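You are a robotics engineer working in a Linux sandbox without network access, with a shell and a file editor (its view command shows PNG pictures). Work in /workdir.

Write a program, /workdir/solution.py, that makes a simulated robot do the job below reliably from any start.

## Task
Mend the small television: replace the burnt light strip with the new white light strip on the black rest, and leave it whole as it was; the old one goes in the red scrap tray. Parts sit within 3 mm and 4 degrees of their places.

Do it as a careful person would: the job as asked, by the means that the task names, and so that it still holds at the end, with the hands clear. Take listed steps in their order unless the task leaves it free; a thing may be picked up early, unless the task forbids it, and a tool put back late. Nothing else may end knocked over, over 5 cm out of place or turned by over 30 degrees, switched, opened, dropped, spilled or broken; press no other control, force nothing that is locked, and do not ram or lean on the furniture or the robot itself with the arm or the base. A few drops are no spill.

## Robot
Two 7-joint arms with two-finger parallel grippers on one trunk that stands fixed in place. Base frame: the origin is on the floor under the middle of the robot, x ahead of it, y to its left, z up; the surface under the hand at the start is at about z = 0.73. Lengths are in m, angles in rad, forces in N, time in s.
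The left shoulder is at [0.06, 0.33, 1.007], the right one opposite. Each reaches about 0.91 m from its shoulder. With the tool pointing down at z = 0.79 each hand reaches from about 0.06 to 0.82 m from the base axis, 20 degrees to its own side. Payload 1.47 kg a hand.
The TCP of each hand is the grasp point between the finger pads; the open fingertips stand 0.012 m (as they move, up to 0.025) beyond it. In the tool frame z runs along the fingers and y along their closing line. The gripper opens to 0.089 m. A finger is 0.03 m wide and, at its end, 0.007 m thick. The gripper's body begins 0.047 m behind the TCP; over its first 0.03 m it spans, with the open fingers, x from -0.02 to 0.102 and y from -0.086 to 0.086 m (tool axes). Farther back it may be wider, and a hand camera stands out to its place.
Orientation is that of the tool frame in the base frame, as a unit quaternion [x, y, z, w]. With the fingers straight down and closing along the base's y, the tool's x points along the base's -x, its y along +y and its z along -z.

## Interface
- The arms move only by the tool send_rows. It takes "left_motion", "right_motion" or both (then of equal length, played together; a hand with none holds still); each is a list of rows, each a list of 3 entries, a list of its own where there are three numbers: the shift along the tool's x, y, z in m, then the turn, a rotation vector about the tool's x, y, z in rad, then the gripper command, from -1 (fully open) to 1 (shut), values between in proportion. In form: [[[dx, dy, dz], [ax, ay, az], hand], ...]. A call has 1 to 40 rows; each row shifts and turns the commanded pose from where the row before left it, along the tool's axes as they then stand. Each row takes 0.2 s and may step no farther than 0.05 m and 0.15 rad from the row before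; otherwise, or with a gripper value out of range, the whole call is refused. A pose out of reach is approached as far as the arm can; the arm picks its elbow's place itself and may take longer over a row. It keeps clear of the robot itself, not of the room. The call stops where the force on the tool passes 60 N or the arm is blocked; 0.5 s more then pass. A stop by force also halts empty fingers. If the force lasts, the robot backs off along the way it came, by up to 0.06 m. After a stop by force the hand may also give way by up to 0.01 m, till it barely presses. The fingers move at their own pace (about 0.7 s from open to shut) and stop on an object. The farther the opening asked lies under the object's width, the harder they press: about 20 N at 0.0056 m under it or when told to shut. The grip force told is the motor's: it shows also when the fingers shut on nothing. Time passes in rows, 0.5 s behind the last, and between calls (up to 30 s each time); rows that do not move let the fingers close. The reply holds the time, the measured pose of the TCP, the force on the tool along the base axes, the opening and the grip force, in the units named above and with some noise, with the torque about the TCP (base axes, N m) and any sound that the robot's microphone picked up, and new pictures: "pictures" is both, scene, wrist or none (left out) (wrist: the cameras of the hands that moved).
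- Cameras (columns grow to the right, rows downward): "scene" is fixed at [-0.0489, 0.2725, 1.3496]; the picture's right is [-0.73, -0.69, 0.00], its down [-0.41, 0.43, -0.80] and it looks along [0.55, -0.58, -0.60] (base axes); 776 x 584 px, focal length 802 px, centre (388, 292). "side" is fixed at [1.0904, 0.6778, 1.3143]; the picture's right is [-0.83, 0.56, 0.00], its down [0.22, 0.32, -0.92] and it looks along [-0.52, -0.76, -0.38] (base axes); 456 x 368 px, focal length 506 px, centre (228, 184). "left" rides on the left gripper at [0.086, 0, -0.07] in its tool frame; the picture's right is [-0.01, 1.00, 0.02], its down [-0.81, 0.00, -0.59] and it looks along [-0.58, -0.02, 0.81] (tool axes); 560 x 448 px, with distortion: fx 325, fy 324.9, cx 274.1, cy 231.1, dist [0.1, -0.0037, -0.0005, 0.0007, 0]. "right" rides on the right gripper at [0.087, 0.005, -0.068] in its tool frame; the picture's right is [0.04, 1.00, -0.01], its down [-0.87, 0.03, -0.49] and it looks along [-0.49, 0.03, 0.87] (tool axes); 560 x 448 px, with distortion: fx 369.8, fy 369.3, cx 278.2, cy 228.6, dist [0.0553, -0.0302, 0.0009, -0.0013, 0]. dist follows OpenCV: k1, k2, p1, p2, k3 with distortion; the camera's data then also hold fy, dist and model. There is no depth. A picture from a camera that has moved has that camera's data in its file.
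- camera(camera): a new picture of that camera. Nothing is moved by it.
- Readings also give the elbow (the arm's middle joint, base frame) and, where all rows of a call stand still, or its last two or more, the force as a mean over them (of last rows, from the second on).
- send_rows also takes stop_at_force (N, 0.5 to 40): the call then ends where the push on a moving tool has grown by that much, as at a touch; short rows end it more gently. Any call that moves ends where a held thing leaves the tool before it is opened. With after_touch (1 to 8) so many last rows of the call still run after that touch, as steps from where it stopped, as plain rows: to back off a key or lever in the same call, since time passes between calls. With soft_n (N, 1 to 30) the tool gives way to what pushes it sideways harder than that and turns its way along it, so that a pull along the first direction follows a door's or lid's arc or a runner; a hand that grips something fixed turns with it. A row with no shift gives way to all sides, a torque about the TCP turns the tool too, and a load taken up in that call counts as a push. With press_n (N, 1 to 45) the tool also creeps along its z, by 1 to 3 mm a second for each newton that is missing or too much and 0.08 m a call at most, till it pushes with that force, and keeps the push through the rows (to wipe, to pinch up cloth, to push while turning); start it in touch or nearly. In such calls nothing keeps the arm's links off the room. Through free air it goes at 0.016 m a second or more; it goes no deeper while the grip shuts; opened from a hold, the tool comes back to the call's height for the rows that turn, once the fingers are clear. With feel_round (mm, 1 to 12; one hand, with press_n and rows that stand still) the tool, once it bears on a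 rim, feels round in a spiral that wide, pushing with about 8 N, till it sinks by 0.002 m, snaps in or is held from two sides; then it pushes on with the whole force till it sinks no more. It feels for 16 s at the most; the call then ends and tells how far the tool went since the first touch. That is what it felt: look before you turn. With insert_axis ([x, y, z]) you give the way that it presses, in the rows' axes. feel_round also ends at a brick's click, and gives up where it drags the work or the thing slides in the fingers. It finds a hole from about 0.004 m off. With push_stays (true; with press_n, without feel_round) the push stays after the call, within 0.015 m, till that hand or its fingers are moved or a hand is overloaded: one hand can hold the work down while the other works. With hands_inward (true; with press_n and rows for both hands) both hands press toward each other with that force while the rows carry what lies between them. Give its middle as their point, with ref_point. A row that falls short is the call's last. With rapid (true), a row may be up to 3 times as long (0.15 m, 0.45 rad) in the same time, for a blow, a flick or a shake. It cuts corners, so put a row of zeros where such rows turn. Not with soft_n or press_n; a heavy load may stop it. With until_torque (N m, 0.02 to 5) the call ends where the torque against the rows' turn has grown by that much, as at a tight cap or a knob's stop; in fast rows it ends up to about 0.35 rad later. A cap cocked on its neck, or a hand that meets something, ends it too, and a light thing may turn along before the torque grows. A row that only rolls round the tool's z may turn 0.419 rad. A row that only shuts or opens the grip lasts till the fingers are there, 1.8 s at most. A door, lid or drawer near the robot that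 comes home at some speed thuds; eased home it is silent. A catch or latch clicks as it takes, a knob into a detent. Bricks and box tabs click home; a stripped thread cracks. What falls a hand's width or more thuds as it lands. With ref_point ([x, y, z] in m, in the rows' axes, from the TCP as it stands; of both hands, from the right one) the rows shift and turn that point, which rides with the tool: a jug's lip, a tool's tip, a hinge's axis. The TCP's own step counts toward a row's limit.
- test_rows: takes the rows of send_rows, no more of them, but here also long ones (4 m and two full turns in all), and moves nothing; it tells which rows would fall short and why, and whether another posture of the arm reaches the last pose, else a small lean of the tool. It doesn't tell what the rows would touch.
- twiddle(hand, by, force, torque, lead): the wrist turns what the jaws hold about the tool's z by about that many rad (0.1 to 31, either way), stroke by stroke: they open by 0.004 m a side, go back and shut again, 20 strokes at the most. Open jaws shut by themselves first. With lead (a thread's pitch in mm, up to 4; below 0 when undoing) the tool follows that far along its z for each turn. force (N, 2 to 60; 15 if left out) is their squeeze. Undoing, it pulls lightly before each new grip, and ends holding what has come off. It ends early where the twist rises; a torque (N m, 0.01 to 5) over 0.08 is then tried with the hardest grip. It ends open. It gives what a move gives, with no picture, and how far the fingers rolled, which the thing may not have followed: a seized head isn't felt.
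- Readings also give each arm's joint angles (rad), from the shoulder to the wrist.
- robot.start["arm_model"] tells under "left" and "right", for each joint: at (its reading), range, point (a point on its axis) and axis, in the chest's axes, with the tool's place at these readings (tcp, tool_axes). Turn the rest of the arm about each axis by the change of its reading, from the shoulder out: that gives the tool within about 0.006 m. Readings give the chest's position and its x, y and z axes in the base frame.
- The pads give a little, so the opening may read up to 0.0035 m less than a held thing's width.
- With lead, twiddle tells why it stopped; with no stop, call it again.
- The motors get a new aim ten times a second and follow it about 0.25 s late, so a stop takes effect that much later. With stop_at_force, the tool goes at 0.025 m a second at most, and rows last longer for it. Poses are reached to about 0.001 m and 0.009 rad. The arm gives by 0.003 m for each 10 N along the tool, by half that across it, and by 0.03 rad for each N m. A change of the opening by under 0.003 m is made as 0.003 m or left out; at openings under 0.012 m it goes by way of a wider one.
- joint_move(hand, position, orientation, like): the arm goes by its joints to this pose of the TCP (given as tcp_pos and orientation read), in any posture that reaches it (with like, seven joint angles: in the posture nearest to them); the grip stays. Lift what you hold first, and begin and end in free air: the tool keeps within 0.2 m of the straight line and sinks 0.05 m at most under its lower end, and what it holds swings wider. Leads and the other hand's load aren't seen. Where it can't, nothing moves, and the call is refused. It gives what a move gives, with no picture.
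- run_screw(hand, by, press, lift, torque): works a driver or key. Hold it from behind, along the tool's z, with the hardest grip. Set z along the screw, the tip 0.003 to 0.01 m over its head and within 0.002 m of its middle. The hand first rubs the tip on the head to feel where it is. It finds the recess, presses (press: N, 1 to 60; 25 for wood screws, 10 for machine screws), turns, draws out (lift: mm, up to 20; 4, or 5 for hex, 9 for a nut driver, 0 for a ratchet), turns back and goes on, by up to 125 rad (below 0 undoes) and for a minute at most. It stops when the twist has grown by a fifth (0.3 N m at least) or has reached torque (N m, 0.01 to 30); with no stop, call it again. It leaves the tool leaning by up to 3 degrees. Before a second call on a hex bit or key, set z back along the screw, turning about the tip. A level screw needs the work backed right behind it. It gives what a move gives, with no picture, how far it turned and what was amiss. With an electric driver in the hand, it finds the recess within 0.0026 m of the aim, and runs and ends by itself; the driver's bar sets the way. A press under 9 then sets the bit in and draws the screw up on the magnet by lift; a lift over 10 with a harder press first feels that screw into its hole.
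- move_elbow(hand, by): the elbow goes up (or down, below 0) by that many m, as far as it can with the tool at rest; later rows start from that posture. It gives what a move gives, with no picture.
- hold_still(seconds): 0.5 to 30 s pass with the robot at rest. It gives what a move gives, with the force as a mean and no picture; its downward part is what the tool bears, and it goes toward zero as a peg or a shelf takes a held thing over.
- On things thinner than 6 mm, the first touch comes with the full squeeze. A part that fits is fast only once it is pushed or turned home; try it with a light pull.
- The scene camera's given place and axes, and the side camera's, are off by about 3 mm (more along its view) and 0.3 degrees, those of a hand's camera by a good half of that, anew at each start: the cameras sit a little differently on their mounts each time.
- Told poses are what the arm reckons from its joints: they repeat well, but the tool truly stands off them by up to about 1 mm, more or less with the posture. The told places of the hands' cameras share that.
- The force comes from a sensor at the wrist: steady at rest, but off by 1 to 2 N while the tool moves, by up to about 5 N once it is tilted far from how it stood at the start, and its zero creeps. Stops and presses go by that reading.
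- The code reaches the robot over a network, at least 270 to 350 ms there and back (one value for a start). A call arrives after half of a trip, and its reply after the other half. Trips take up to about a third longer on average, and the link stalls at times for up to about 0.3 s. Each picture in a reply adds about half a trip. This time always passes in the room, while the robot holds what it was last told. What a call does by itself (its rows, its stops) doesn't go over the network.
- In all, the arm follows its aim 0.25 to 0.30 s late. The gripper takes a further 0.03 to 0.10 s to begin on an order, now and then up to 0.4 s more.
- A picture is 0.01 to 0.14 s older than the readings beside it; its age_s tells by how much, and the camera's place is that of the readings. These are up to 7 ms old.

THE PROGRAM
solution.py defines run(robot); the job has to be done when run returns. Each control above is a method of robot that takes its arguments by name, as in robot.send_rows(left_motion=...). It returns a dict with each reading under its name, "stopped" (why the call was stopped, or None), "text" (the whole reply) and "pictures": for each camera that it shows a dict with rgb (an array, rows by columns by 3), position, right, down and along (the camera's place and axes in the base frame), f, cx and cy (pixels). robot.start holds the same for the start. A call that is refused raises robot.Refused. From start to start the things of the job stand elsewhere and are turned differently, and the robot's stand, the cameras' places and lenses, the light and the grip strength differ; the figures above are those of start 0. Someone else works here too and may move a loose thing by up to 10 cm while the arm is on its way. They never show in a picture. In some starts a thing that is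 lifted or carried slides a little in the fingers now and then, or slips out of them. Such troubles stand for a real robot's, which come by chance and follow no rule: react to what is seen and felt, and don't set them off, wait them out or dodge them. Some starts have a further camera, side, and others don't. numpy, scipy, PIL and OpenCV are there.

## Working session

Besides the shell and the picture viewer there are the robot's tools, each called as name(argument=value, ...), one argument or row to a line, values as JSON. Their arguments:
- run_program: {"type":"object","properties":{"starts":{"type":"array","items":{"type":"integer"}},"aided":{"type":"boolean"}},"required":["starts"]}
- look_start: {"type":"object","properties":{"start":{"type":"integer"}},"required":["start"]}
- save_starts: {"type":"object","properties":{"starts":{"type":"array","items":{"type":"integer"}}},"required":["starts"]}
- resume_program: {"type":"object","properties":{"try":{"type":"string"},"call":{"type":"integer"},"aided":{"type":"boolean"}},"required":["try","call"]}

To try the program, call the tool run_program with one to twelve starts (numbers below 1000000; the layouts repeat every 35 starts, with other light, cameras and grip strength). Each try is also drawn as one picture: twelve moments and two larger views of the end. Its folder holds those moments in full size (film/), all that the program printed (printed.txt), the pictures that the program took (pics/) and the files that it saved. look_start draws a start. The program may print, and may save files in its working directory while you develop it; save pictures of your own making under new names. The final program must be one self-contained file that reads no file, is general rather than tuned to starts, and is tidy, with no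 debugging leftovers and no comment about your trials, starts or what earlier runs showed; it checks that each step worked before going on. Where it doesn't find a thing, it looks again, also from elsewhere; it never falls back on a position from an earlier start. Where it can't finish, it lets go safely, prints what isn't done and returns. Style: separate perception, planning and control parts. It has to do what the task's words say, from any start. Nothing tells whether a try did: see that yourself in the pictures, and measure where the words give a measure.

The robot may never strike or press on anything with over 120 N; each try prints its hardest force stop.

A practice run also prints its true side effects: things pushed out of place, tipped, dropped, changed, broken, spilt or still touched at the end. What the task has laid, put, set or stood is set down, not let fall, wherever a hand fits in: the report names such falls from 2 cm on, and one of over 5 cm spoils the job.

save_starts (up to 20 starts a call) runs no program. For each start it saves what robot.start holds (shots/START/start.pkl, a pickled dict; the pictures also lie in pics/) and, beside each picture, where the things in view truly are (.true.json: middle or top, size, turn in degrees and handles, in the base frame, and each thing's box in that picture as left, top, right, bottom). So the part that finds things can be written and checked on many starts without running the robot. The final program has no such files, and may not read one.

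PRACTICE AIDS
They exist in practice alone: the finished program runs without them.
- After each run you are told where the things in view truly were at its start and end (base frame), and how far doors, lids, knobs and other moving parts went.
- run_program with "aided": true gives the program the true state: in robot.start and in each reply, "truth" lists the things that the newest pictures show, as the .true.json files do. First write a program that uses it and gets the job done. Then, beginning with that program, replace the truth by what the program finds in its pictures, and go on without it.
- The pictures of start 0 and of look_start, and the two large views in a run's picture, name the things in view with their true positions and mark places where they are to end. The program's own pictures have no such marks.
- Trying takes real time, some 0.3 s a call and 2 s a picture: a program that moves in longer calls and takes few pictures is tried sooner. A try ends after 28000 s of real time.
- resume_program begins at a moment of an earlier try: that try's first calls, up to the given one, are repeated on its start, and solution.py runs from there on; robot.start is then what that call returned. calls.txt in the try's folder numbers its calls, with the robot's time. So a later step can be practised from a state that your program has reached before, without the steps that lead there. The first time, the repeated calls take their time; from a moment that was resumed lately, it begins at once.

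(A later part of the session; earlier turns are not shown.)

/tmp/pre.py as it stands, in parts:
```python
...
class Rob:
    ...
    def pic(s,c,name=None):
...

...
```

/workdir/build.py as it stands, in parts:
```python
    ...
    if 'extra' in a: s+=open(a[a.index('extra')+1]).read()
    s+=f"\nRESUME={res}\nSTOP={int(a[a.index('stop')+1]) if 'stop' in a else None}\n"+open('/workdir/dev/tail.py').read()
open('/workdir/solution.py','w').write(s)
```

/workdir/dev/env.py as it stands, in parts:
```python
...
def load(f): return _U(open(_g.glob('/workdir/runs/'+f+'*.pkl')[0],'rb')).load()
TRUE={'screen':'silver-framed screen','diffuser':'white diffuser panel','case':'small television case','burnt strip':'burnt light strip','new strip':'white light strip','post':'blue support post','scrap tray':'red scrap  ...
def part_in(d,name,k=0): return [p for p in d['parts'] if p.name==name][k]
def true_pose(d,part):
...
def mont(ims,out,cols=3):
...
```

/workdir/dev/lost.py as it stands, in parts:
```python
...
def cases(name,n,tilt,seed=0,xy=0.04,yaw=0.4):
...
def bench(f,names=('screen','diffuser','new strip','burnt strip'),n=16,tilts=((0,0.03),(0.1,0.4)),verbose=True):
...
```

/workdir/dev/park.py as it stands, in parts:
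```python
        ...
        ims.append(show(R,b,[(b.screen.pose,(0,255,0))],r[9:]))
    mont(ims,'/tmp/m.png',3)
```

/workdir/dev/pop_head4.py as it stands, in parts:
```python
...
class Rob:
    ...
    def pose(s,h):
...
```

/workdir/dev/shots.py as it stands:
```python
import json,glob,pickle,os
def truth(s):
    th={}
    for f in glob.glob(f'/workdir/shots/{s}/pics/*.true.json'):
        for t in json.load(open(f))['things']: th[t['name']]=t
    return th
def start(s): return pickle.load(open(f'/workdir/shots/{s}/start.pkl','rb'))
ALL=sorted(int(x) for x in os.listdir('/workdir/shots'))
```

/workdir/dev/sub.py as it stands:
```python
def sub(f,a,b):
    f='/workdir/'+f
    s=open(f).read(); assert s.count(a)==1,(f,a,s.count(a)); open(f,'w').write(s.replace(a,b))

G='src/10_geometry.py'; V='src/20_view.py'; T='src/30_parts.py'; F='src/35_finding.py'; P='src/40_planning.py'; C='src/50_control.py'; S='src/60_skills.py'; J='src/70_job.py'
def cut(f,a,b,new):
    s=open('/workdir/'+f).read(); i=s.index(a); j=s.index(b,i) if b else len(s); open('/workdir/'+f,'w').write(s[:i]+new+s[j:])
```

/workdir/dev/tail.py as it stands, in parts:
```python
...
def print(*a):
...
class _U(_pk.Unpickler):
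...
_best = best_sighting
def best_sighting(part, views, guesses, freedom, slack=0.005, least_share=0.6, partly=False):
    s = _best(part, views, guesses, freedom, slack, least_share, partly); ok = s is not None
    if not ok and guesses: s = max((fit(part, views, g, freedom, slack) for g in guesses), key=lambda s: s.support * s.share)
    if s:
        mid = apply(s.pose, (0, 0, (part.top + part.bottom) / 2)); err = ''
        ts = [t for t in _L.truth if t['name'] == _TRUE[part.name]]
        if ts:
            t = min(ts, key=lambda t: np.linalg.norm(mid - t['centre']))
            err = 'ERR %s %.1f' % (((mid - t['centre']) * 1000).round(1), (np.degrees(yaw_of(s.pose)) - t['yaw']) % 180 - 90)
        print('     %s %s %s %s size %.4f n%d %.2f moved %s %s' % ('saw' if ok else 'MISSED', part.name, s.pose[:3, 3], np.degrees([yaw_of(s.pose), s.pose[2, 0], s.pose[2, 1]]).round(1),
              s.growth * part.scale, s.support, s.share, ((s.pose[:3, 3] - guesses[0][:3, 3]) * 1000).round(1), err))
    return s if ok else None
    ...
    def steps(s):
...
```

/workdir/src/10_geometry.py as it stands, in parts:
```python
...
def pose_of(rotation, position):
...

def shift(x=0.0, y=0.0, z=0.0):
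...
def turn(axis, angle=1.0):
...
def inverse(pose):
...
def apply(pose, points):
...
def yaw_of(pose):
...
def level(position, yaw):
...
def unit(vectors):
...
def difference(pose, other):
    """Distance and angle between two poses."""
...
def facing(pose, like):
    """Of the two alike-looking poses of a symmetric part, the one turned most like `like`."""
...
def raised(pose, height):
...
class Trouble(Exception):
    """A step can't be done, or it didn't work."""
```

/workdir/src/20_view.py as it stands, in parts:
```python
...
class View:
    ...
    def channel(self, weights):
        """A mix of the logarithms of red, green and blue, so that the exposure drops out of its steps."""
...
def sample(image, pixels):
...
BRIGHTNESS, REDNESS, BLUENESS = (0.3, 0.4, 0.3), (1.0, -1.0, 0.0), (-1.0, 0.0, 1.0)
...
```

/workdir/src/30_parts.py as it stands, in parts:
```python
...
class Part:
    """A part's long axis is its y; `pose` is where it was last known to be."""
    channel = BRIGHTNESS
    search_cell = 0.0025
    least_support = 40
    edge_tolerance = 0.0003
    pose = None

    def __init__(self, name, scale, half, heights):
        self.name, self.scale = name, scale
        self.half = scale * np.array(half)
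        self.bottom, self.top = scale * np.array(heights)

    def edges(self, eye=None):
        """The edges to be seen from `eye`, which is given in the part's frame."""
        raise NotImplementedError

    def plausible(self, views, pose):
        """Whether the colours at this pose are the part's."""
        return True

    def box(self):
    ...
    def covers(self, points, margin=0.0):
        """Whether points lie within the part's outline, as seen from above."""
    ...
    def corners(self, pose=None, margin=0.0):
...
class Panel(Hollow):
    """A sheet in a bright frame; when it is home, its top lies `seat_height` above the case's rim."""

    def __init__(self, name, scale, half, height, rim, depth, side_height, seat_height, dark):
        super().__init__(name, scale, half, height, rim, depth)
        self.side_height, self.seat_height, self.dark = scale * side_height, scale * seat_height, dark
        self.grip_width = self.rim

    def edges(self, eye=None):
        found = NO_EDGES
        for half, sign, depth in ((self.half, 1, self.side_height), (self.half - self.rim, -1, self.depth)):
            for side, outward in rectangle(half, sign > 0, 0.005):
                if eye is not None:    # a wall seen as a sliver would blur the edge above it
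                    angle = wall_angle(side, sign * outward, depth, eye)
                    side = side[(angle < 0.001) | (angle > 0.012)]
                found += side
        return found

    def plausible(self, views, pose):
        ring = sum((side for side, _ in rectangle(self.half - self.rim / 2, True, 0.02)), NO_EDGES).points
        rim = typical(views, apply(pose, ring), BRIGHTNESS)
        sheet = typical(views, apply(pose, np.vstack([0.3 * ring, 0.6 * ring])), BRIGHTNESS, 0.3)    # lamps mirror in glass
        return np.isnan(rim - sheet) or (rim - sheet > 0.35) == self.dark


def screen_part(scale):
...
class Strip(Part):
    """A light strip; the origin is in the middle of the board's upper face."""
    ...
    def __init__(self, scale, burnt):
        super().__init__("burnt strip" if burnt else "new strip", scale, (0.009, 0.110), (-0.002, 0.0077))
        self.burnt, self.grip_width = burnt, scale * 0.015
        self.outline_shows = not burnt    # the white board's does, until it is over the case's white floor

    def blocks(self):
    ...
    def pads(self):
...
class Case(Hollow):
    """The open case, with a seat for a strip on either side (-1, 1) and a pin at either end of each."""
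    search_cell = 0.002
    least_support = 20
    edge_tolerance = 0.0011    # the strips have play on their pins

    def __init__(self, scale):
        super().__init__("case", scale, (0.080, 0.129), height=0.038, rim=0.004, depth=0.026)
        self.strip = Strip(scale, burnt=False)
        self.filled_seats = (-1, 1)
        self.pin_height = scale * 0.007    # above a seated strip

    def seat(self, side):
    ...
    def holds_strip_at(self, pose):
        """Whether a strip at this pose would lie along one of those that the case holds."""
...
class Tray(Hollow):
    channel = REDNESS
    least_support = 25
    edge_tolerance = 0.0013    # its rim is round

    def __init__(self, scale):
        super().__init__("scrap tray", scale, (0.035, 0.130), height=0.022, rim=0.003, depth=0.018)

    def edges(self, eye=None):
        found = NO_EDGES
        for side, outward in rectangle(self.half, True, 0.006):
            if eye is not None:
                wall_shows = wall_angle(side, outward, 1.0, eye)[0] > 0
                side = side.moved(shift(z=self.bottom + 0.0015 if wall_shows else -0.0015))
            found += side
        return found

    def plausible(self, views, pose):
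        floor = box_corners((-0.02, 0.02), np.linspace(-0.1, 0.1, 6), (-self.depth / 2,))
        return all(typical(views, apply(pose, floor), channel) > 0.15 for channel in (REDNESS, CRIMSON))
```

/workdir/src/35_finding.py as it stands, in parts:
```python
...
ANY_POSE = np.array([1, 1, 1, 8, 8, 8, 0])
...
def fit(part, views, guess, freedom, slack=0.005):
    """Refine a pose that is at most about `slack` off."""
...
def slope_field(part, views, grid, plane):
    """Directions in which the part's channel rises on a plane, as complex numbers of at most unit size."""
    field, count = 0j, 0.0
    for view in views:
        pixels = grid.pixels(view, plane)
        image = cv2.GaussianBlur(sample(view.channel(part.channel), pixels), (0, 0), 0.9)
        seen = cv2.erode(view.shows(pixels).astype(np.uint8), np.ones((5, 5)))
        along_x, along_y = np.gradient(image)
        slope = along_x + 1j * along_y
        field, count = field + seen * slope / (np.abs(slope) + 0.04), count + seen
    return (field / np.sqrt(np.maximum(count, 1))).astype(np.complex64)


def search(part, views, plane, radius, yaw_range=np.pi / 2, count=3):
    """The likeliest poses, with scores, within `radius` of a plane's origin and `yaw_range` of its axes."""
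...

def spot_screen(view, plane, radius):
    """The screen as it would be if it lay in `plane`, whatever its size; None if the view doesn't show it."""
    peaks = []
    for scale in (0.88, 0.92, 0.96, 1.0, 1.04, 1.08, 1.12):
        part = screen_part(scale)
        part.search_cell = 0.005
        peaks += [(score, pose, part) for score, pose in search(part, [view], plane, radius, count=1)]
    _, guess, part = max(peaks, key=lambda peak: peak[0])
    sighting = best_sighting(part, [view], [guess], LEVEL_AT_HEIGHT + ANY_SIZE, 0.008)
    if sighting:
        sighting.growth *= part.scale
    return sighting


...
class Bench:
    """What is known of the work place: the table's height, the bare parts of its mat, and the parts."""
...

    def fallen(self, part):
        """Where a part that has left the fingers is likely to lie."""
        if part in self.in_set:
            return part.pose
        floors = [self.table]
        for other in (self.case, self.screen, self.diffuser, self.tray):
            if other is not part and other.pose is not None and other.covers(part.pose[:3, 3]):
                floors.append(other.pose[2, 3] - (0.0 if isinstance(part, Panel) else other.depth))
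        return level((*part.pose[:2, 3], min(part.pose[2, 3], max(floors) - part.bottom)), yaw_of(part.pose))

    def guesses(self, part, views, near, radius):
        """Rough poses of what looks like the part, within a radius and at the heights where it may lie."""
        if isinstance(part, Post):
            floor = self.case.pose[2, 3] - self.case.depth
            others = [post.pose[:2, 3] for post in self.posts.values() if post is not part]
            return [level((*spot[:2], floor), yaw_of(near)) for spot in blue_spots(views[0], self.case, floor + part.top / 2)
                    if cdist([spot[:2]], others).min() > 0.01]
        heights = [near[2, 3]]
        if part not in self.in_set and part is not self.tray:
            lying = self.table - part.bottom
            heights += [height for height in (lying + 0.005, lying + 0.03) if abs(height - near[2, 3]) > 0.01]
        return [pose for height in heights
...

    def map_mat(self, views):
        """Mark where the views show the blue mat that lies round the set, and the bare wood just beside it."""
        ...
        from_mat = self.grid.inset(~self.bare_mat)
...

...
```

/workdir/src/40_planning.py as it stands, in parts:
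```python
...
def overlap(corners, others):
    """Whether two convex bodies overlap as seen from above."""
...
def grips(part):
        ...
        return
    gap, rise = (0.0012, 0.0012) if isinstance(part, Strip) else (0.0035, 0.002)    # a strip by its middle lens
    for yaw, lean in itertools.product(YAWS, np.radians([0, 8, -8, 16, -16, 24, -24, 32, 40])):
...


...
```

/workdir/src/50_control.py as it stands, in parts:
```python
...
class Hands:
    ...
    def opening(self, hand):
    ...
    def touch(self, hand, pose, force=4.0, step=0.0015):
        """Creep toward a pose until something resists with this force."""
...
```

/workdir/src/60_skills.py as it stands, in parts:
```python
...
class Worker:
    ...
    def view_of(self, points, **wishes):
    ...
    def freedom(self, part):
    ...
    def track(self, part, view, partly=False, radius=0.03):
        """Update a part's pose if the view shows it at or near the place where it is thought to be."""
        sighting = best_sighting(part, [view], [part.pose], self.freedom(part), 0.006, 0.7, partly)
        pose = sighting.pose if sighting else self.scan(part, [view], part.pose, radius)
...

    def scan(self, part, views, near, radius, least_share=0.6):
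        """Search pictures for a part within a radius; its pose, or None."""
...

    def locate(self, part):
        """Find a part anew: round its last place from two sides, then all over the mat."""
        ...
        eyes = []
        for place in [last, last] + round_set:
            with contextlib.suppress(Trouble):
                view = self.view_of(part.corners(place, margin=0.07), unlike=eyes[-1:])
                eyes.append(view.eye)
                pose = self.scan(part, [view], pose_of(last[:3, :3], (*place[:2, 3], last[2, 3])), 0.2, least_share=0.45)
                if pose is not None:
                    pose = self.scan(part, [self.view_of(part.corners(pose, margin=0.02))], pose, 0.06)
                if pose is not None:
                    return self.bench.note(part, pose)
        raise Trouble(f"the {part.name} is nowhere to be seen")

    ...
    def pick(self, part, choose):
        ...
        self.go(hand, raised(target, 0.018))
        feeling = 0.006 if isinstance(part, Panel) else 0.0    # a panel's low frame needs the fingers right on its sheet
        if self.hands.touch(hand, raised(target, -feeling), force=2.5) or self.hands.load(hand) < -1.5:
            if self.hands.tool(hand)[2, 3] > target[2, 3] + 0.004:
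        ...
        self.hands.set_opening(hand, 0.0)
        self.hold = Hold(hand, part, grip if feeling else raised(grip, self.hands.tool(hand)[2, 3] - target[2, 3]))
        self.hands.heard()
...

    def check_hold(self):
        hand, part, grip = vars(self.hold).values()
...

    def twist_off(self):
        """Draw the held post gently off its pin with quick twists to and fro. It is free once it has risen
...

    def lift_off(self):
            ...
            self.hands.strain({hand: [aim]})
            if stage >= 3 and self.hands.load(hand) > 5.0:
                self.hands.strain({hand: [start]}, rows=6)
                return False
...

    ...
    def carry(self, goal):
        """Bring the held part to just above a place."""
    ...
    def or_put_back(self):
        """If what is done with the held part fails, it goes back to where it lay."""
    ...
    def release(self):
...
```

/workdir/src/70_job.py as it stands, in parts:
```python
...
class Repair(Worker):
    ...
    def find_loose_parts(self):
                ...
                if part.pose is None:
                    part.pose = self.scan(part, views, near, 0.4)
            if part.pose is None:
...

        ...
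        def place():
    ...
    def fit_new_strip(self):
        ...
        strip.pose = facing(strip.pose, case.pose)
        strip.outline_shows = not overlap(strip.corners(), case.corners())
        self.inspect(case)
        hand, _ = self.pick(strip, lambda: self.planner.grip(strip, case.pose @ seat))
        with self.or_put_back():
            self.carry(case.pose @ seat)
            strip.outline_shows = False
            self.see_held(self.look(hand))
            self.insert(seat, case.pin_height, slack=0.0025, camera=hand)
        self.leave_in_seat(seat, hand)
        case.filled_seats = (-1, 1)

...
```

```bash
cd /workdir && cat > /tmp/a.py <<'EOF'
exec(open('/workdir/dev/lost.py').read())
def merit(s): return s.support*s.share*s.whole
def climb(part,views,s,freedom,slack):
    for _ in range(4):
        t=max((fit(part,views,s.pose@shift(*0.7*slack*way),freedom,slack*0.7) for way in (0*X,X,-X,Y,-Y,2*Z,-2*Z)),key=merit)
        if merit(t)<merit(s): break
        done=merit(t)<merit(s)*1.02+0.1
        s=t
        if done: break
    return s
def f1(part,v,lying,near):
    part.outline_shows=False
    tilts=[0*X,0.18*X,-0.18*X]+([0.25*Y,-0.25*Y] if isinstance(part,Panel) else [])
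    peaks=[pk for h in lying+np.arange(0.003,0.056,0.013) for t in tilts for pk in search(part,[v],level((*near[:2,3],h),yaw_of(near))@turn(t),0.08,count=2)]
    gs=[p for _,p in sorted(peaks,key=lambda p:-p[0])[:12]]
    s=max((fit(part,[v],g,ANY_POSE,0.008) for g in gs),key=lambda s:merit(s)*part.plausible([v],s.pose))
    s=climb(part,[v],s,ANY_POSE,0.008)
    return s if s.share>=0.75 and s.support>=part.least_support and part.plausible([v],s.pose) else None
bench(f1)
EOF
python /tmp/a.py
```

```text
screen (0, 0.03) ok 16 bad 0 miss 0 2.0 s each
screen (0.1, 0.4) ok 16 bad 0 miss 0 2.0 s each
diffuser (0, 0.03) ok 16 bad 0 miss 0 1.8 s each
   miss 039_start23/v209 [-9.  8.]
   miss 039_start25/v200 [ 15. -10.]
   bad 040_start25/v171 [ 4. 12.] 6.1 3.5 210 0.82
   bad 039_start25/v191 [-5. 11.] 6.7 3.8 207 0.82
diffuser (0.1, 0.4) ok 12 bad 2 miss 2 1.8 s each
   miss 039_start15/v013 [-3.  1.]
   miss 037_start15/v223 [ 1. -0.]
   miss 040_start18/v031 [-0. -0.]
   miss 040_start29/v098 [-2.  1.]
   miss 039_start26/v060 [-0.  0.]
   miss 039_start11/v169 [ 0. -1.]
   miss 040_start29/v100 [-2. -0.]
   miss 040_start18/v056 [1. 0.]
   miss 037_start15/v189 [-1.  0.]
   miss 040_start27/v181 [ 0. -0.]
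   miss 040_start29/v119 [0. 1.]
   miss 037_start15/v171 [-0.  0.]
new strip (0, 0.03) ok 4 bad 0 miss 12 1.6 s each
   miss 039_start15/v013 [-21.   4.]
   bad 037_start16/v175 [4. 8.] 4.5 2.4 86 1.0
   miss 037_start15/v223 [14.  0.]
   miss 040_start18/v031 [3. 4.]
   miss 037_start11/v038 [ 3. 13.]
   miss 040_start29/v098 [-20.   2.]
   miss 039_start26/v060 [-5. 10.]
   miss 039_start11/v169 [  2. -13.]
   miss 039_start20/v132 [3. 9.]
   miss 040_start29/v100 [-16.  -2.]
   miss 040_start18/v056 [15.  4.]
   miss 037_start15/v189 [-10.   5.]
   bad 040_start27/v181 [-1.  7.] 30.3 5.0 82 0.92
   miss 040_start29/v119 [11.  2.]
   miss 037_start15/v171 [0. 7.]
new strip (0.1, 0.4) ok 1 bad 2 miss 13 1.6 s each
burnt strip (0, 0.03) ok 16 bad 0 miss 0 1.5 s each
burnt strip (0.1, 0.4) ok 16 bad 0 miss 0 1.6 s each
```

```bash
cd /workdir && cat > /tmp/b.py <<'EOF'
exec(open('/tmp/a.py').read().replace('bench(f1)',''))
ims=[]
for key,p,v,true,lying,near in cases('new strip',16,(0,0.03)):
    o=p.outline_shows
    p.outline_shows=False
    s=fit(p,[v],true,ANY_POSE,0.004)
    pk=search(p,[v],level((*near[:2,3],true[2,3]),yaw_of(near)),0.08,count=2)
    print(key,o,round(np.linalg.norm(v.eye-true[:3,3]),2),s.support,round(s.share,2),[(round(a,2),round(1000*difference(b,true)[0],1)) for a,b in pk])
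    ims.append(cv2.resize(pic(v,p,true),None,fx=0.8,fy=0.8))
mont(ims[:12],'/tmp/m.png',4)
EOF
python /tmp/b.py
```

```text
039_start15/v013 True 0.3 44 1.0 [(np.float32(0.33), np.float64(16.6)), (np.float32(0.29), np.float64(22.9))]
037_start16/v175 False 0.35 86 1.0 [(np.float32(0.4), np.float64(1.7)), (np.float32(0.33), np.float64(19.4))]
037_start15/v223 False 0.4 78 1.0 [(np.float32(0.46), np.float64(23.0)), (np.float32(0.45), np.float64(41.6))]
040_start18/v031 True 0.25 50 1.0 [(np.float32(0.43), np.float64(75.3)), (np.float32(0.41), np.float64(70.3))]
037_start11/v038 True 0.25 86 1.0 [(np.float32(0.6), np.float64(44.2)), (np.float32(0.34), np.float64(96.0))]
040_start29/v098 True 0.44 78 1.0 [(np.float32(0.54), np.float64(42.1)), (np.float32(0.5), np.float64(42.4))]
039_start26/v060 True 0.26 46 1.0 [(np.float32(0.38), np.float64(16.5)), (np.float32(0.27), np.float64(22.7))]
039_start11/v169 False 0.42 76 0.83 [(np.float32(0.44), np.float64(77.5)), (np.float32(0.41), np.float64(19.0))]
039_start20/v132 True 0.2 86 1.0 [(np.float32(0.58), np.float64(44.1)), (np.float32(0.26), np.float64(24.2))]
040_start29/v100 True 0.35 78 1.0 [(np.float32(0.6), np.float64(42.7)), (np.float32(0.46), np.float64(43.0))]
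040_start18/v056 True 0.24 57 1.0 [(np.float32(0.41), np.float64(44.4)), (np.float32(0.39), np.float64(67.3))]
037_start15/v189 False 0.4 77 0.98 [(np.float32(0.45), np.float64(41.5)), (np.float32(0.42), np.float64(23.2))]
040_start27/v181 False 0.44 82 0.92 [(np.float32(0.42), np.float64(19.8)), (np.float32(0.29), np.float64(67.7))]
037_start6/v191 False 0.33 86 1.0 [(np.float32(0.4), np.float64(0.3)), (np.float32(0.37), np.float64(45.5))]
040_start29/v119 True 0.42 78 1.0 [(np.float32(0.57), np.float64(42.5)), (np.float32(0.55), np.float64(43.7))]
037_start15/v171 False 0.4 44 1.0 [(np.float32(0.26), np.float64(38.2)), (np.float32(0.25), np.float64(41.3))]
```

View /tmp/m.png

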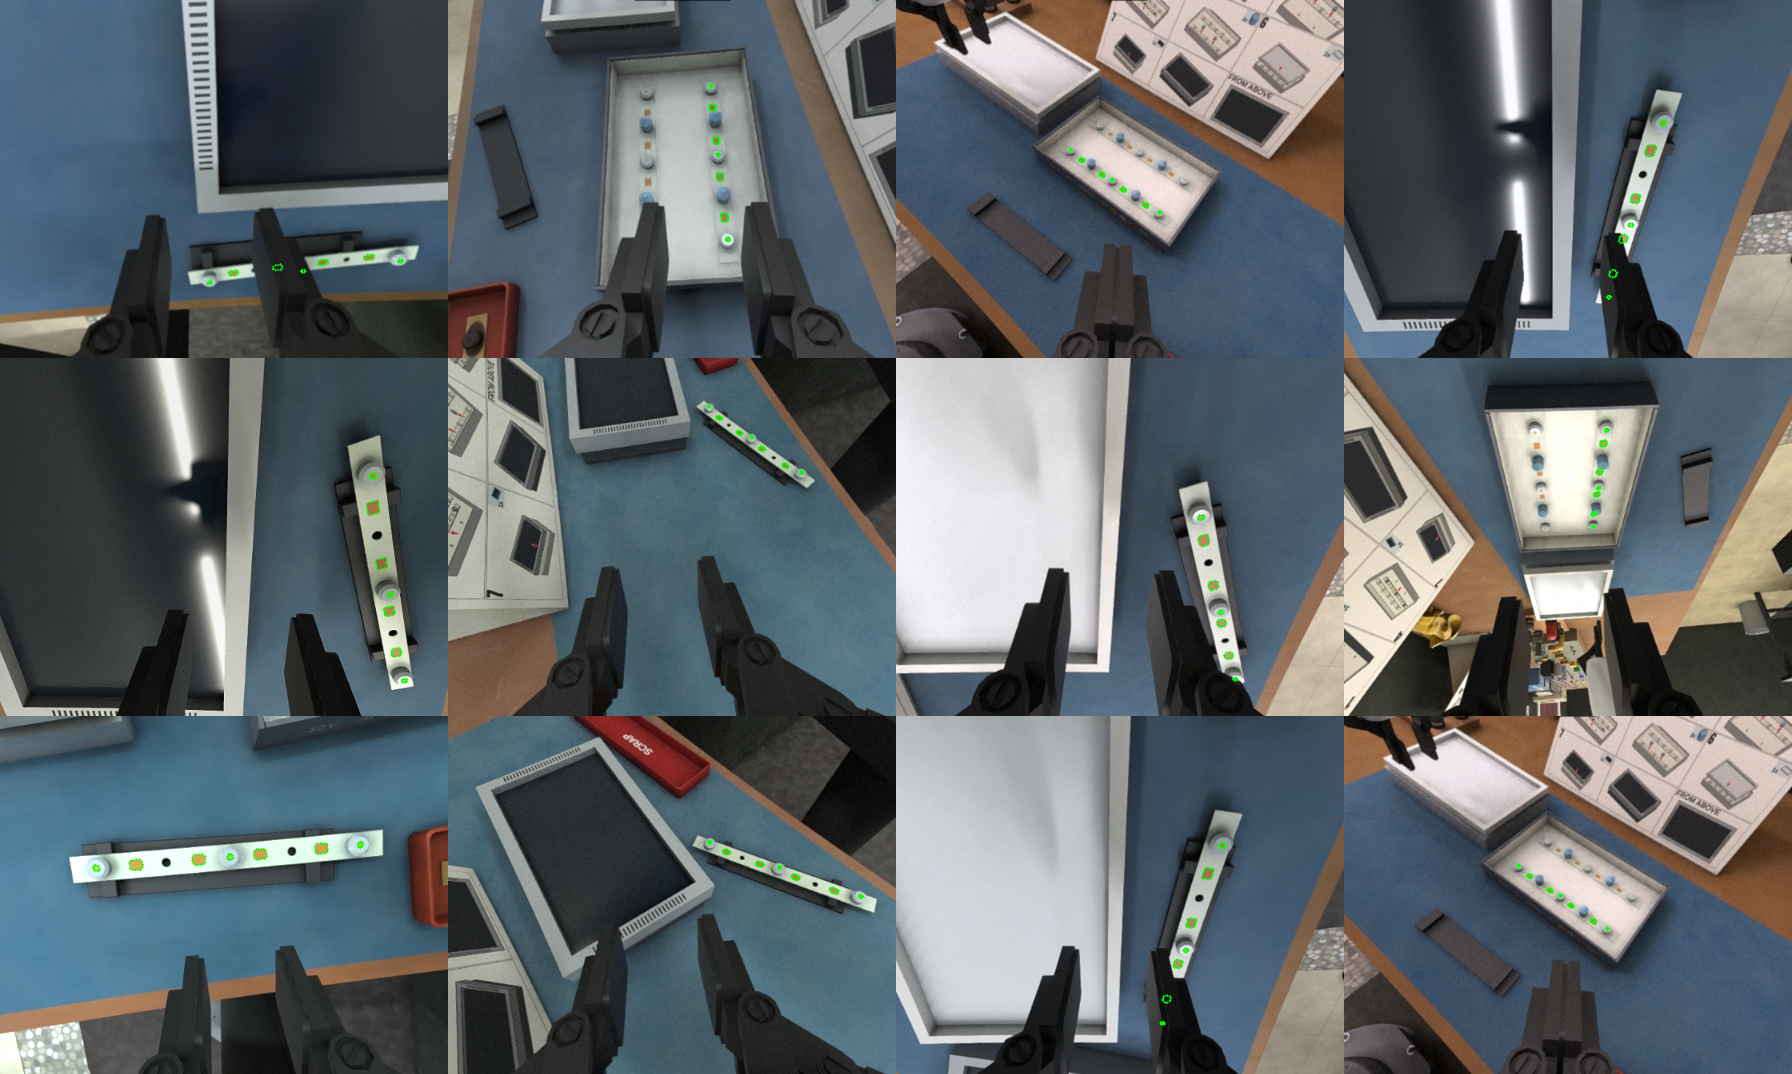

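```bash
cd /workdir && cat > /tmp/b.py <<'EOF'
exec(open('/tmp/a.py').read().replace('bench(f1)',''))
_e=Strip.edges
def e2(s,eye=None):
    return s.pads() if eye is None and not s.burnt else _e(s,eye)
Strip.edges=e2
bench(f1,['new strip'],24)
_sf=slope_field
def slope_field(part,*a):
    part.channel=BLUENESS; r=_sf(part,*a); part.channel=BRIGHTNESS; return r
bench(f1,['new strip'],24)
EOF
python /tmp/b.py
```

```text
   miss 039_start15/v013 [-3.  1.]
   miss 040_start18/v031 [-0. -0.]
   bad 040_start29/v098 [-2.  1.] 3.5 1.9 78 1.0
   miss 039_start26/v060 [-0.  0.]
   miss 039_start11/v169 [ 0. -1.]
   miss 040_start18/v056 [1. 0.]
   bad 037_start15/v171 [-0.  0.] 4.1 1.8 44 1.0
   bad 040_start29/v085 [-1.  1.] 3.1 1.0 78 1.0
   bad 039_start23/v200 [-0.  0.] 2.6 1.9 70 0.94
   miss 040_start34/v117 [-1.  0.]
new strip (0, 0.03) ok 14 bad 4 miss 6 1.8 s each
   miss 039_start15/v013 [-21.   4.]
   miss 040_start18/v031 [3. 4.]
   miss 040_start29/v098 [-20.   2.]
   miss 039_start26/v060 [-5. 10.]
   miss 039_start11/v169 [  2. -13.]
   miss 040_start18/v056 [15.  4.]
   bad 037_start15/v189 [-10.   5.] 6.7 7.3 77 0.98
   bad 040_start27/v181 [-1.  7.] 16.9 2.9 82 0.92
   bad 040_start29/v119 [11.  2.] 7.5 8.1 78 1.0
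   bad 037_start15/v171 [0. 7.] 6.6 5.0 44 1.0
   bad 040_start29/v085 [-11.   4.] 12.4 8.8 78 1.0
   bad 039_start23/v200 [ 1. -4.] 2.4 2.6 70 0.94
   bad 039_start23/v189 [ 6. -5.] 87.3 7.0 86 1.0
   miss 040_start34/v117 [-15.   5.]
new strip (0.1, 0.4) ok 10 bad 7 miss 7 1.9 s each
   bad 040_start29/v098 [-2.  1.] 3.5 1.9 78 1.0
   bad 039_start26/v060 [-0.  0.] 4.9 1.6 46 1.0
   bad 037_start15/v189 [-1.  0.] 4.0 1.6 77 0.98
   bad 037_start15/v171 [-0.  0.] 4.1 1.8 44 1.0
   bad 040_start29/v085 [-1.  1.] 3.1 1.0 78 1.0
   bad 039_start23/v200 [-0.  0.] 2.6 1.9 70 0.94
new strip (0, 0.03) ok 18 bad 6 miss 0 2.0 s each
   miss 039_start15/v013 [-21.   4.]
   bad 037_start16/v175 [4. 8.] 4.4 2.4 86 1.0
   miss 040_start29/v098 [-20.   2.]
   bad 039_start11/v169 [  2. -13.] 11.9 2.0 76 0.81
   miss 040_start18/v056 [15.  4.]
   bad 037_start15/v189 [-10.   5.] 6.7 7.3 77 0.98
   bad 040_start29/v119 [11.  2.] 7.5 8.1 78 1.0
   bad 037_start15/v171 [0. 7.] 5.8 4.7 44 1.0
   bad 040_start29/v085 [-11.   4.] 12.4 8.8 78 1.0
   bad 039_start23/v200 [ 1. -4.] 2.2 2.5 70 0.94
   bad 039_start23/v189 [ 6. -5.] 3.8 4.7 86 1.0
new strip (0.1, 0.4) ok 13 bad 8 miss 3 2.1 s each
```

```bash
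cd /workdir && python - <<'EOF'
import re,glob,collections,numpy as np
D=collections.defaultdict(list)
for f in glob.glob('/workdir/runs/0[34][790]_*/log.txt'):
    for l in open(f):
        m=re.match(r'\s+saw (.*?) \[.* n(\d+) ([\d.]+) moved .*ERR \[(.*?)\] (\S+)',l)
        if m:
            e=np.linalg.norm([float(x) for x in m[4].split()])
            D[m[1],e<6].append((float(m[3]),int(m[2])))
for k in sorted(D): a=np.array(D[k]); print(k,len(a),np.quantile(a[:,0],[0,.02,.1,.5,.9]).round(2),np.quantile(a[:,1],[0,.1,.5]))
EOF
```

```text
('burnt strip', np.True_) 99 [1. 1. 1. 1. 1.] [36. 48. 56.]
('case', np.False_) 1 [0.95 0.95 0.95 0.95 0.95] [208. 208. 208.]
('case', np.True_) 462 [0.65 0.74 0.87 1.   1.  ] [ 34.   60.  117.5]
('diffuser', np.False_) 3 [1. 1. 1. 1. 1.] [106.  107.6 114. ]
('diffuser', np.True_) 279 [0.72 0.84 0.97 1.   1.  ] [ 59.  91. 129.]
('new strip', np.False_) 6 [0.6  0.6  0.6  0.78 0.98] [113.  117.5 146.5]
('new strip', np.True_) 200 [0.72 0.73 0.86 1.   1.  ] [48. 60. 76.]
('post', np.True_) 198 [0.86 0.92 1.   1.   1.  ] [35. 38. 38.]
('scrap tray', np.False_) 8 [0.63 0.66 0.78 1.   1.  ] [ 35.   81.9 104. ]
('scrap tray', np.True_) 125 [0.61 0.64 0.78 1.   1.  ] [ 28.  36. 108.]
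('screen', np.False_) 51 [0.48 0.52 0.64 0.97 1.  ] [ 48.  89. 172.]
('screen', np.True_) 406 [0.64 0.79 0.89 1.   1.  ] [ 52.   95.  144.5]
```

```bash
cd /workdir && cp -r src /tmp/src_040 && cat > /tmp/e.py <<'EOF'
exec(open('/workdir/dev/sub.py').read())
sub(T,'''    least_support = 40
    edge_tolerance = 0.0003
    pose = None
''','''    least_support, least_share = 40, 0.7
    edge_tolerance = 0.0003
    pose = None
''')
sub(T,'''    def plausible(self, views, pose):
        """Whether the colours at this pose are the part's."""
        return True
''','''    def search_channel(self):
        return self.channel

    def plausible(self, views, pose):
        """Whether the colours at this pose are the part's."""
        return True
''')
sub(T,'''its top lies `seat_height` above the case's rim."""

''','''its top lies `seat_height` above the case's rim."""
    least_share = 0.75

''')
sub(T,'''        self.outline_shows = not burnt    # the white board's does, until it is over the case's white floor
''','''        self.outline_shows = not burnt    # the white board's does, until it is taken to where other things are white

    def search_channel(self):
        return self.channel if self.burnt or self.outline_shows else BLUENESS
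''')
sub(T,'''    least_support = 20
''','''    least_support, least_share = 20, 0.65
''')
sub(T,'''    least_support = 25
''','''    least_support, least_share = 25, 0.6
''')
sub(F,"sample(view.channel(part.channel), pixels)","sample(view.channel(part.search_channel()), pixels)")
cut(F,'def best_sighting','def spot_screen','''def best_sighting(part, views, guesses, freedom, slack=0.005, leniency=0.0, partly=False):
    """The best supported fit that looks like the part, or None. With `partly`, its ends may be out of view."""
    def merit(sighting):
        return sighting.support * sighting.share * (sighting.whole or partly)

    sightings = [fit(part, views, guess, freedom, slack) for guess in guesses]
    if sightings and max(sightings, key=merit).share < 0.95:    # a fit may have caught on a neighbouring edge
        guess = guesses[np.argmax([merit(sighting) for sighting in sightings])]
        sightings += [fit(part, views, guess @ shift(*0.7 * slack * way), freedom, 0.55 * slack) for way in (0 * X, X, -X, Y, -Y)]
    return max((s for s in sightings if merit(s) and s.share >= part.least_share - leniency and s.support >= part.least_support
                and part.plausible(views, s.pose)), key=merit, default=None)


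def hunt(part, views, guesses, freedom, leniency=0.0):
    """The best sighting from rough guesses: each fit is begun again from its result, and from nearer and farther."""
    for slack, allowance in ((0.008, 1.0), (0.008, 1.0), (0.006, leniency)):
        sighting = best_sighting(part, views, guesses, freedom, slack, allowance)
        if sighting is None:
            break
        sight = freedom[2] * unit(sighting.pose[:3, 3] - views[0].eye)
        guesses = [shift(*farther * sight) @ sighting.pose for farther in (0, 0.012, -0.012)]
    return sighting


''')
cut(F,'''        heights = [near[2, 3]]''','''    def map_mat''','''        peaks = [peak for plane in self.planes(part, near, radius) for peak in search(part, views, plane, radius)]
        return [pose for _, pose in sorted(peaks, key=lambda peak: -peak[0])
                if not (part is self.new_strip and self.case.holds_strip_at(pose))][:12]

    def planes(self, part, near, radius):
        """A loose part may lie on the table, on other parts or propped up on them; a wide search takes coarser steps."""
        heights, tilts = [near[2, 3]], [0 * X]
        if isinstance(part, (Panel, Strip)):
            levels = self.table - part.bottom + np.arange(0.003, 0.06, 0.013 if radius < 0.15 else 0.026)
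            heights += [height for height in levels if abs(height - near[2, 3]) > 0.006]
            if 0.05 < radius < 0.15:
                tilts += [0.18 * X, -0.18 * X] + [0.25 * Y, -0.25 * Y] * isinstance(part, Panel)
        return [level((*near[:2, 3], height), yaw_of(near)) @ turn(tilt) for height in heights for tilt in tilts]

''')
sub(S,"best_sighting(part, [view], [part.pose], self.freedom(part), 0.006, 0.7, partly)","best_sighting(part, [view], [part.pose], self.freedom(part), 0.006, partly=partly)")
cut(S,'    def scan(','    def locate','''    def scan(self, part, views, near, radius, leniency=0.0):
        """Search pictures for a part within a radius; its pose, or None."""
        sighting = hunt(part, views, self.bench.guesses(part, views, near, radius), self.freedom(part), leniency)
        return sighting and facing(sighting.pose, near)

''')
sub('dev/tail.py',"slack=0.005, least_share=0.6, partly=False):\n    s = _best(part, views, guesses, freedom, slack, least_share, partly); ok = s is not None",
 "slack=0.005, leniency=0.0, partly=False):\n    s = _best(part, views, guesses, freedom, slack, leniency, partly); ok = s is not None\n    if ok and leniency == 1.0: return s")
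sub(J,"self.scan(part, views, near, 0.4)","self.scan(part, views, near, 0.4, leniency=0.05)")
EOF
python /tmp/e.py && cat > /tmp/a.py <<'EOF'
exec(open('/workdir/dev/lost.py').read())
def f1(part,v,lying,near):
    part.outline_shows=False
    b=Bench(shift(0,0,0),1.0); b.table=lying+part.bottom
    return hunt(part,[v],b.guesses(part,[v],near,R),ANY_POSE,LEN)
R,LEN=0.08,0
bench(f1)
R,LEN=0.2,0.25
bench(f1,verbose=False)
EOF
python /tmp/a.py
```

```text
screen (0, 0.03) ok 16 bad 0 miss 0 2.2 s each
screen (0.1, 0.4) ok 16 bad 0 miss 0 2.3 s each
diffuser (0, 0.03) ok 16 bad 0 miss 0 2.5 s each
   miss 039_start23/v209 [-9.  8.]
   miss 039_start25/v200 [ 15. -10.]
   bad 040_start25/v171 [ 4. 12.] 21.2 2.2 214 0.83
   bad 039_start25/v191 [-5. 11.] 6.2 3.4 210 0.81
diffuser (0.1, 0.4) ok 12 bad 2 miss 2 2.5 s each
   miss 039_start15/v013 [-3.  1.]
   bad 039_start26/v060 [-0.  0.] 7.7 2.5 46 1.0
   bad 039_start11/v169 [ 0. -1.] 28.4 3.7 77 0.86
   bad 037_start15/v171 [-0.  0.] 13.5 8.7 44 1.0
new strip (0, 0.03) ok 12 bad 3 miss 1 2.2 s each
   miss 039_start15/v013 [-21.   4.]
   bad 040_start29/v098 [-20.   2.] 4.7 11.7 78 1.0
   bad 039_start26/v060 [-5. 10.] 12.4 4.0 47 1.0
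   bad 039_start11/v169 [  2. -13.] 10.4 1.8 75 0.81
   bad 037_start15/v189 [-10.   5.] 3.3 3.9 77 0.98
   bad 037_start15/v171 [0. 7.] 6.9 5.0 44 1.0
new strip (0.1, 0.4) ok 10 bad 5 miss 1 2.1 s each
burnt strip (0, 0.03) ok 16 bad 0 miss 0 2.2 s each
burnt strip (0.1, 0.4) ok 16 bad 0 miss 0 2.1 s each
screen (0, 0.03) ok 16 bad 0 miss 0 0.9 s each
screen (0.1, 0.4) ok 10 bad 6 miss 0 1.1 s each
diffuser (0, 0.03) ok 13 bad 3 miss 0 1.0 s each
diffuser (0.1, 0.4) ok 4 bad 9 miss 3 1.1 s each
new strip (0, 0.03) ok 9 bad 7 miss 0 1.5 s each
new strip (0.1, 0.4) ok 4 bad 11 miss 1 1.6 s each
burnt strip (0, 0.03) ok 16 bad 0 miss 0 1.3 s each
burnt strip (0.1, 0.4) ok 13 bad 2 miss 1 1.3 s each
```

```bash
cd /workdir && cat > /tmp/e.py <<'EOF'
exec(open('/workdir/dev/sub.py').read())
sub(S,'''        for place in [last, last] + round_set:
            with contextlib.suppress(Trouble):
                view = self.view_of(part.corners(place, margin=0.07), unlike=eyes[-1:])
                eyes.append(view.eye)
                pose = self.scan(part, [view], pose_of(last[:3, :3], (*place[:2, 3], last[2, 3])), 0.2, least_share=0.45)
                if pose is not None:
                    pose = self.scan(part, [self.view_of(part.corners(pose, margin=0.02))], pose, 0.06)
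''','''        for place in [last, last] + round_set:
            with contextlib.suppress(Trouble):
                view = self.view_of(part.corners(place, margin=0.07), unlike=eyes[-1:])
                near = pose_of(last[:3, :3], (*place[:2, 3], last[2, 3]))
                pose = self.scan(part, [view], near, 0.2 if eyes else 0.12, leniency=0.2)
                eyes.append(view.eye)
                if pose is not None:
                    pose = self.scan(part, [self.view_of(part.corners(pose, margin=0.02))], pose, 0.08)
''')
cut(S,'    def check_hold','    def twist_off','''    def is_holding(self):
        return -0.004 < self.hands.opening(self.hold.hand) - self.hold.part.grip_width < 0.005

    def check_hold(self):
        """Bring the held part's pose up to date; if it isn't held, see where it lies."""
        hand, part, grip = vars(self.hold).values()
        pose = self.hands.aims[hand] @ inverse(grip)
        if not self.is_holding():
            part.pose = self.bench.fallen(part, pose)
            part.failed_holds += 1
            self.release()
            self.locate(part)
            raise Trouble(f"the {part.name} isn't between the fingers")
        part.pose = pose

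''')
sub(S,'''            if stage >= 3 and self.hands.load(hand) > 5.0:
''','''            if not self.is_holding():
                break
            if stage >= 3 and self.hands.load(hand) > 5.0:
''')
sub(S,'''        feeling = 0.006 if isinstance(part, Panel) else 0.0    # a panel's low frame needs the fingers right on its sheet
        if self.hands.touch(hand, raised(target, -feeling), force=2.5)''','''        is_panel = isinstance(part, Panel)    # its low frame needs the fingers right on its sheet
        deeper = 0.006 if is_panel else 0.001 * min(part.failed_holds, 3)
        if self.hands.touch(hand, raised(target, -deeper), force=2.5)''')
sub(S,"grip if feeling else raised","grip if is_panel else raised")
sub(T,'''    pose = None

    def __init__(self, name, scale, half, heights):
        self.name, self.scale = name, scale
''','''
    def __init__(self, name, scale, half, heights):
        self.name, self.scale = name, scale
        self.pose, self.failed_holds = None, 0
''')
cut(F,'    def fallen','    def guesses','''    def fallen(self, part, pose):
        """Where a part that has left the fingers at this pose is likely to lie."""
        if part in self.in_set:
            return part.pose
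        floors = [self.table]
        for other in (self.case, self.screen, self.diffuser, self.tray):
            if other is not part and other.pose is not None and other.covers(pose[:3, 3]):
                floors.append(other.pose[2, 3] - (0.0 if isinstance(part, Panel) else other.depth))
        return level((*pose[:2, 3], min(pose[2, 3], max(floors) - part.bottom)), yaw_of(pose))

''')
sub(P,"gap, rise = (0.0012, 0.0012)","gap, rise = (0.0002, 0.0012)")
sub(J,'''        strip.outline_shows = not overlap(strip.corners(), case.corners())
''','')
sub(J,'''        with self.or_put_back():
            self.carry(case.pose @ seat)
            strip.outline_shows = False
''','''        strip.outline_shows = False
        with self.or_put_back():
            self.carry(case.pose @ seat)
''')
EOF
python /tmp/e.py; cat > dev/meas.py <<'EOF'
exec(open('/workdir/dev/env.py').read())
import glob,re
def data():
    for r in sorted(glob.glob('/workdir/runs/0[34][0-9]_*')):
        if not glob.glob(r+'/state1_*'): continue
        n=int(re.findall(r'state1_(\d+)',glob.glob(r+'/state1_*')[0])[0])
        fs=[f for f in sorted(glob.glob(r+'/v*.pkl')) if int(f[-7:-4])<=n]
        try: ds=[load(f[len('/workdir/runs/'):-4]) for f in fs]
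        except Exception: continue
        ds=[d for d in ds if d['view'].tool is not None][-2:]
        if len(ds)==2 and ds[0]['truth']: yield r[14:],ds
def run(f):
    E=[]
    for name,ds in data():
        p=part_in(ds[0],'screen'); t=[t for t in ds[0]['truth'] if t['name']==TRUE['screen']][0]
        s=f([d['view'] for d in ds],p.pose)
        if s is None: print(name,'none'); continue
        mid=apply(s.pose,(0,0,-0.0145*s.growth)); e=1000*(mid-t['centre']); sc=100*(s.growth*0.2654/max(t['size'][:2])-1)
        E.append((e[2],sc))
        if abs(e[2])>1.8 or abs(sc)>0.5: print(name,e.round(1),round(sc,2),s.support,round(s.share,2))
    E=np.array(E); print(len(E),E.mean(0),E.std(0),np.abs(E).max(0))
EOF
cat > /tmp/a.py <<'EOF'
exec(open('/workdir/dev/meas.py').read())
run(measure_screen)
EOF
time python /tmp/a.py
```

```text
033_start1 [-0.6  0.3 -2.6] 0.49 496 1.0
033_start3 [0.4 0.6 1.4] -0.64 481 0.94
034_start1 [-0.5  0.4 -2.8] 0.57 496 1.0
034_start5 [-2.2 -1.3 -2.6] 0.44 455 1.0
034_start7 [ 1.   0.9 -2.4] 0.15 435 0.99
035_start1 [-0.5  0.4 -2.4] 0.48 496 1.0
039_start20 [ 0.6  0.5 -2.2] 0.99 377 1.0
039_start22 [ 2.   0.3 -0.8] 0.7 464 0.98
039_start23 none
039_start25 [ 0.7  0.4 -2.6] 0.81 464 1.0
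040_start27 [-0.8 -2.5 -1.9] 0.02 371 0.95
040_start31 [0.4 1.2 6.6] -1.62 310 0.85
040_start32 [0.4 2.6 0.6] -0.61 477 0.97
040_start33 [-0.6 -0.8  3.4] -0.65 441 0.87
040_start4321 [-0.1 -0.5  2. ] -0.35 290 0.79
49 [-0.193   0.0549] [1.5766 0.408 ] [6.5833 1.6165]
real	0m33.067s
user	0m32.737s
sys	0m0.208s
```

```bash
cd /workdir && cat > /tmp/a.py <<'EOF'
exec(open('/workdir/dev/meas.py').read())
ims=[]
for name,ds in data():
    if name in('039_start23','040_start31','040_start33','040_start4321'):
        p=part_in(ds[0],'screen'); t=[t for t in ds[0]['truth'] if t['name']==TRUE['screen']][0]
        sc=max(t['size'][:2])/0.2654; q=screen_part(sc); q.pose=p.pose
        for d in ds:
            v=d['view']; s=spot_screen(v,p.pose,0.15); tp=true_pose(ds[0],q)
            f=fit(q,[v],tp,ANY_POSE,0.003)
            print(name,s and (s.support,round(s.share,2)),'from truth',f.support,round(f.share,2),(1000*(f.pose[:3,3]-tp[:3,3])).round(1),np.degrees(f.pose[2,:2]).round(2))
            ims.append(pic(v,screen_part(s.growth),s.pose) if s else pic(v,q,f.pose))
mont(ims,'/tmp/m.png',4)
EOF
python /tmp/a.py
```

```text
039_start23 (np.int64(237), np.float64(1.0)) from truth 237 1.0 [-0.9 -1.6  1.2] [-0.25 -0.03]
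039_start23 None from truth 175 0.7 [-1.  -1.8  0.3] [-0.48  0.19]
040_start31 (np.int64(204), np.float64(1.0)) from truth 204 1.0 [1.5 1.2 0.1] [-0.14  0.04]
040_start31 (np.int64(140), np.float64(0.88)) from truth 118 0.63 [2.8 1.4 0.3] [-1.68 -0.27]
040_start33 (np.int64(227), np.float64(0.81)) from truth 231 0.82 [ 0.4 -0.8  0.9] [-0.09 -0.02]
040_start33 (np.int64(204), np.float64(0.9)) from truth 210 0.91 [ 0.6 -0.6  2. ] [-0.08 -0.16]
040_start4321 (np.int64(148), np.float64(0.81)) from truth 151 0.81 [ 0.2 -0.7  0.4] [ 0.16 -0.05]
040_start4321 (np.int64(137), np.float64(0.77)) from truth 139 0.77 [ 0.4 -1.3  0.3] [ 0.1  -0.02]
```

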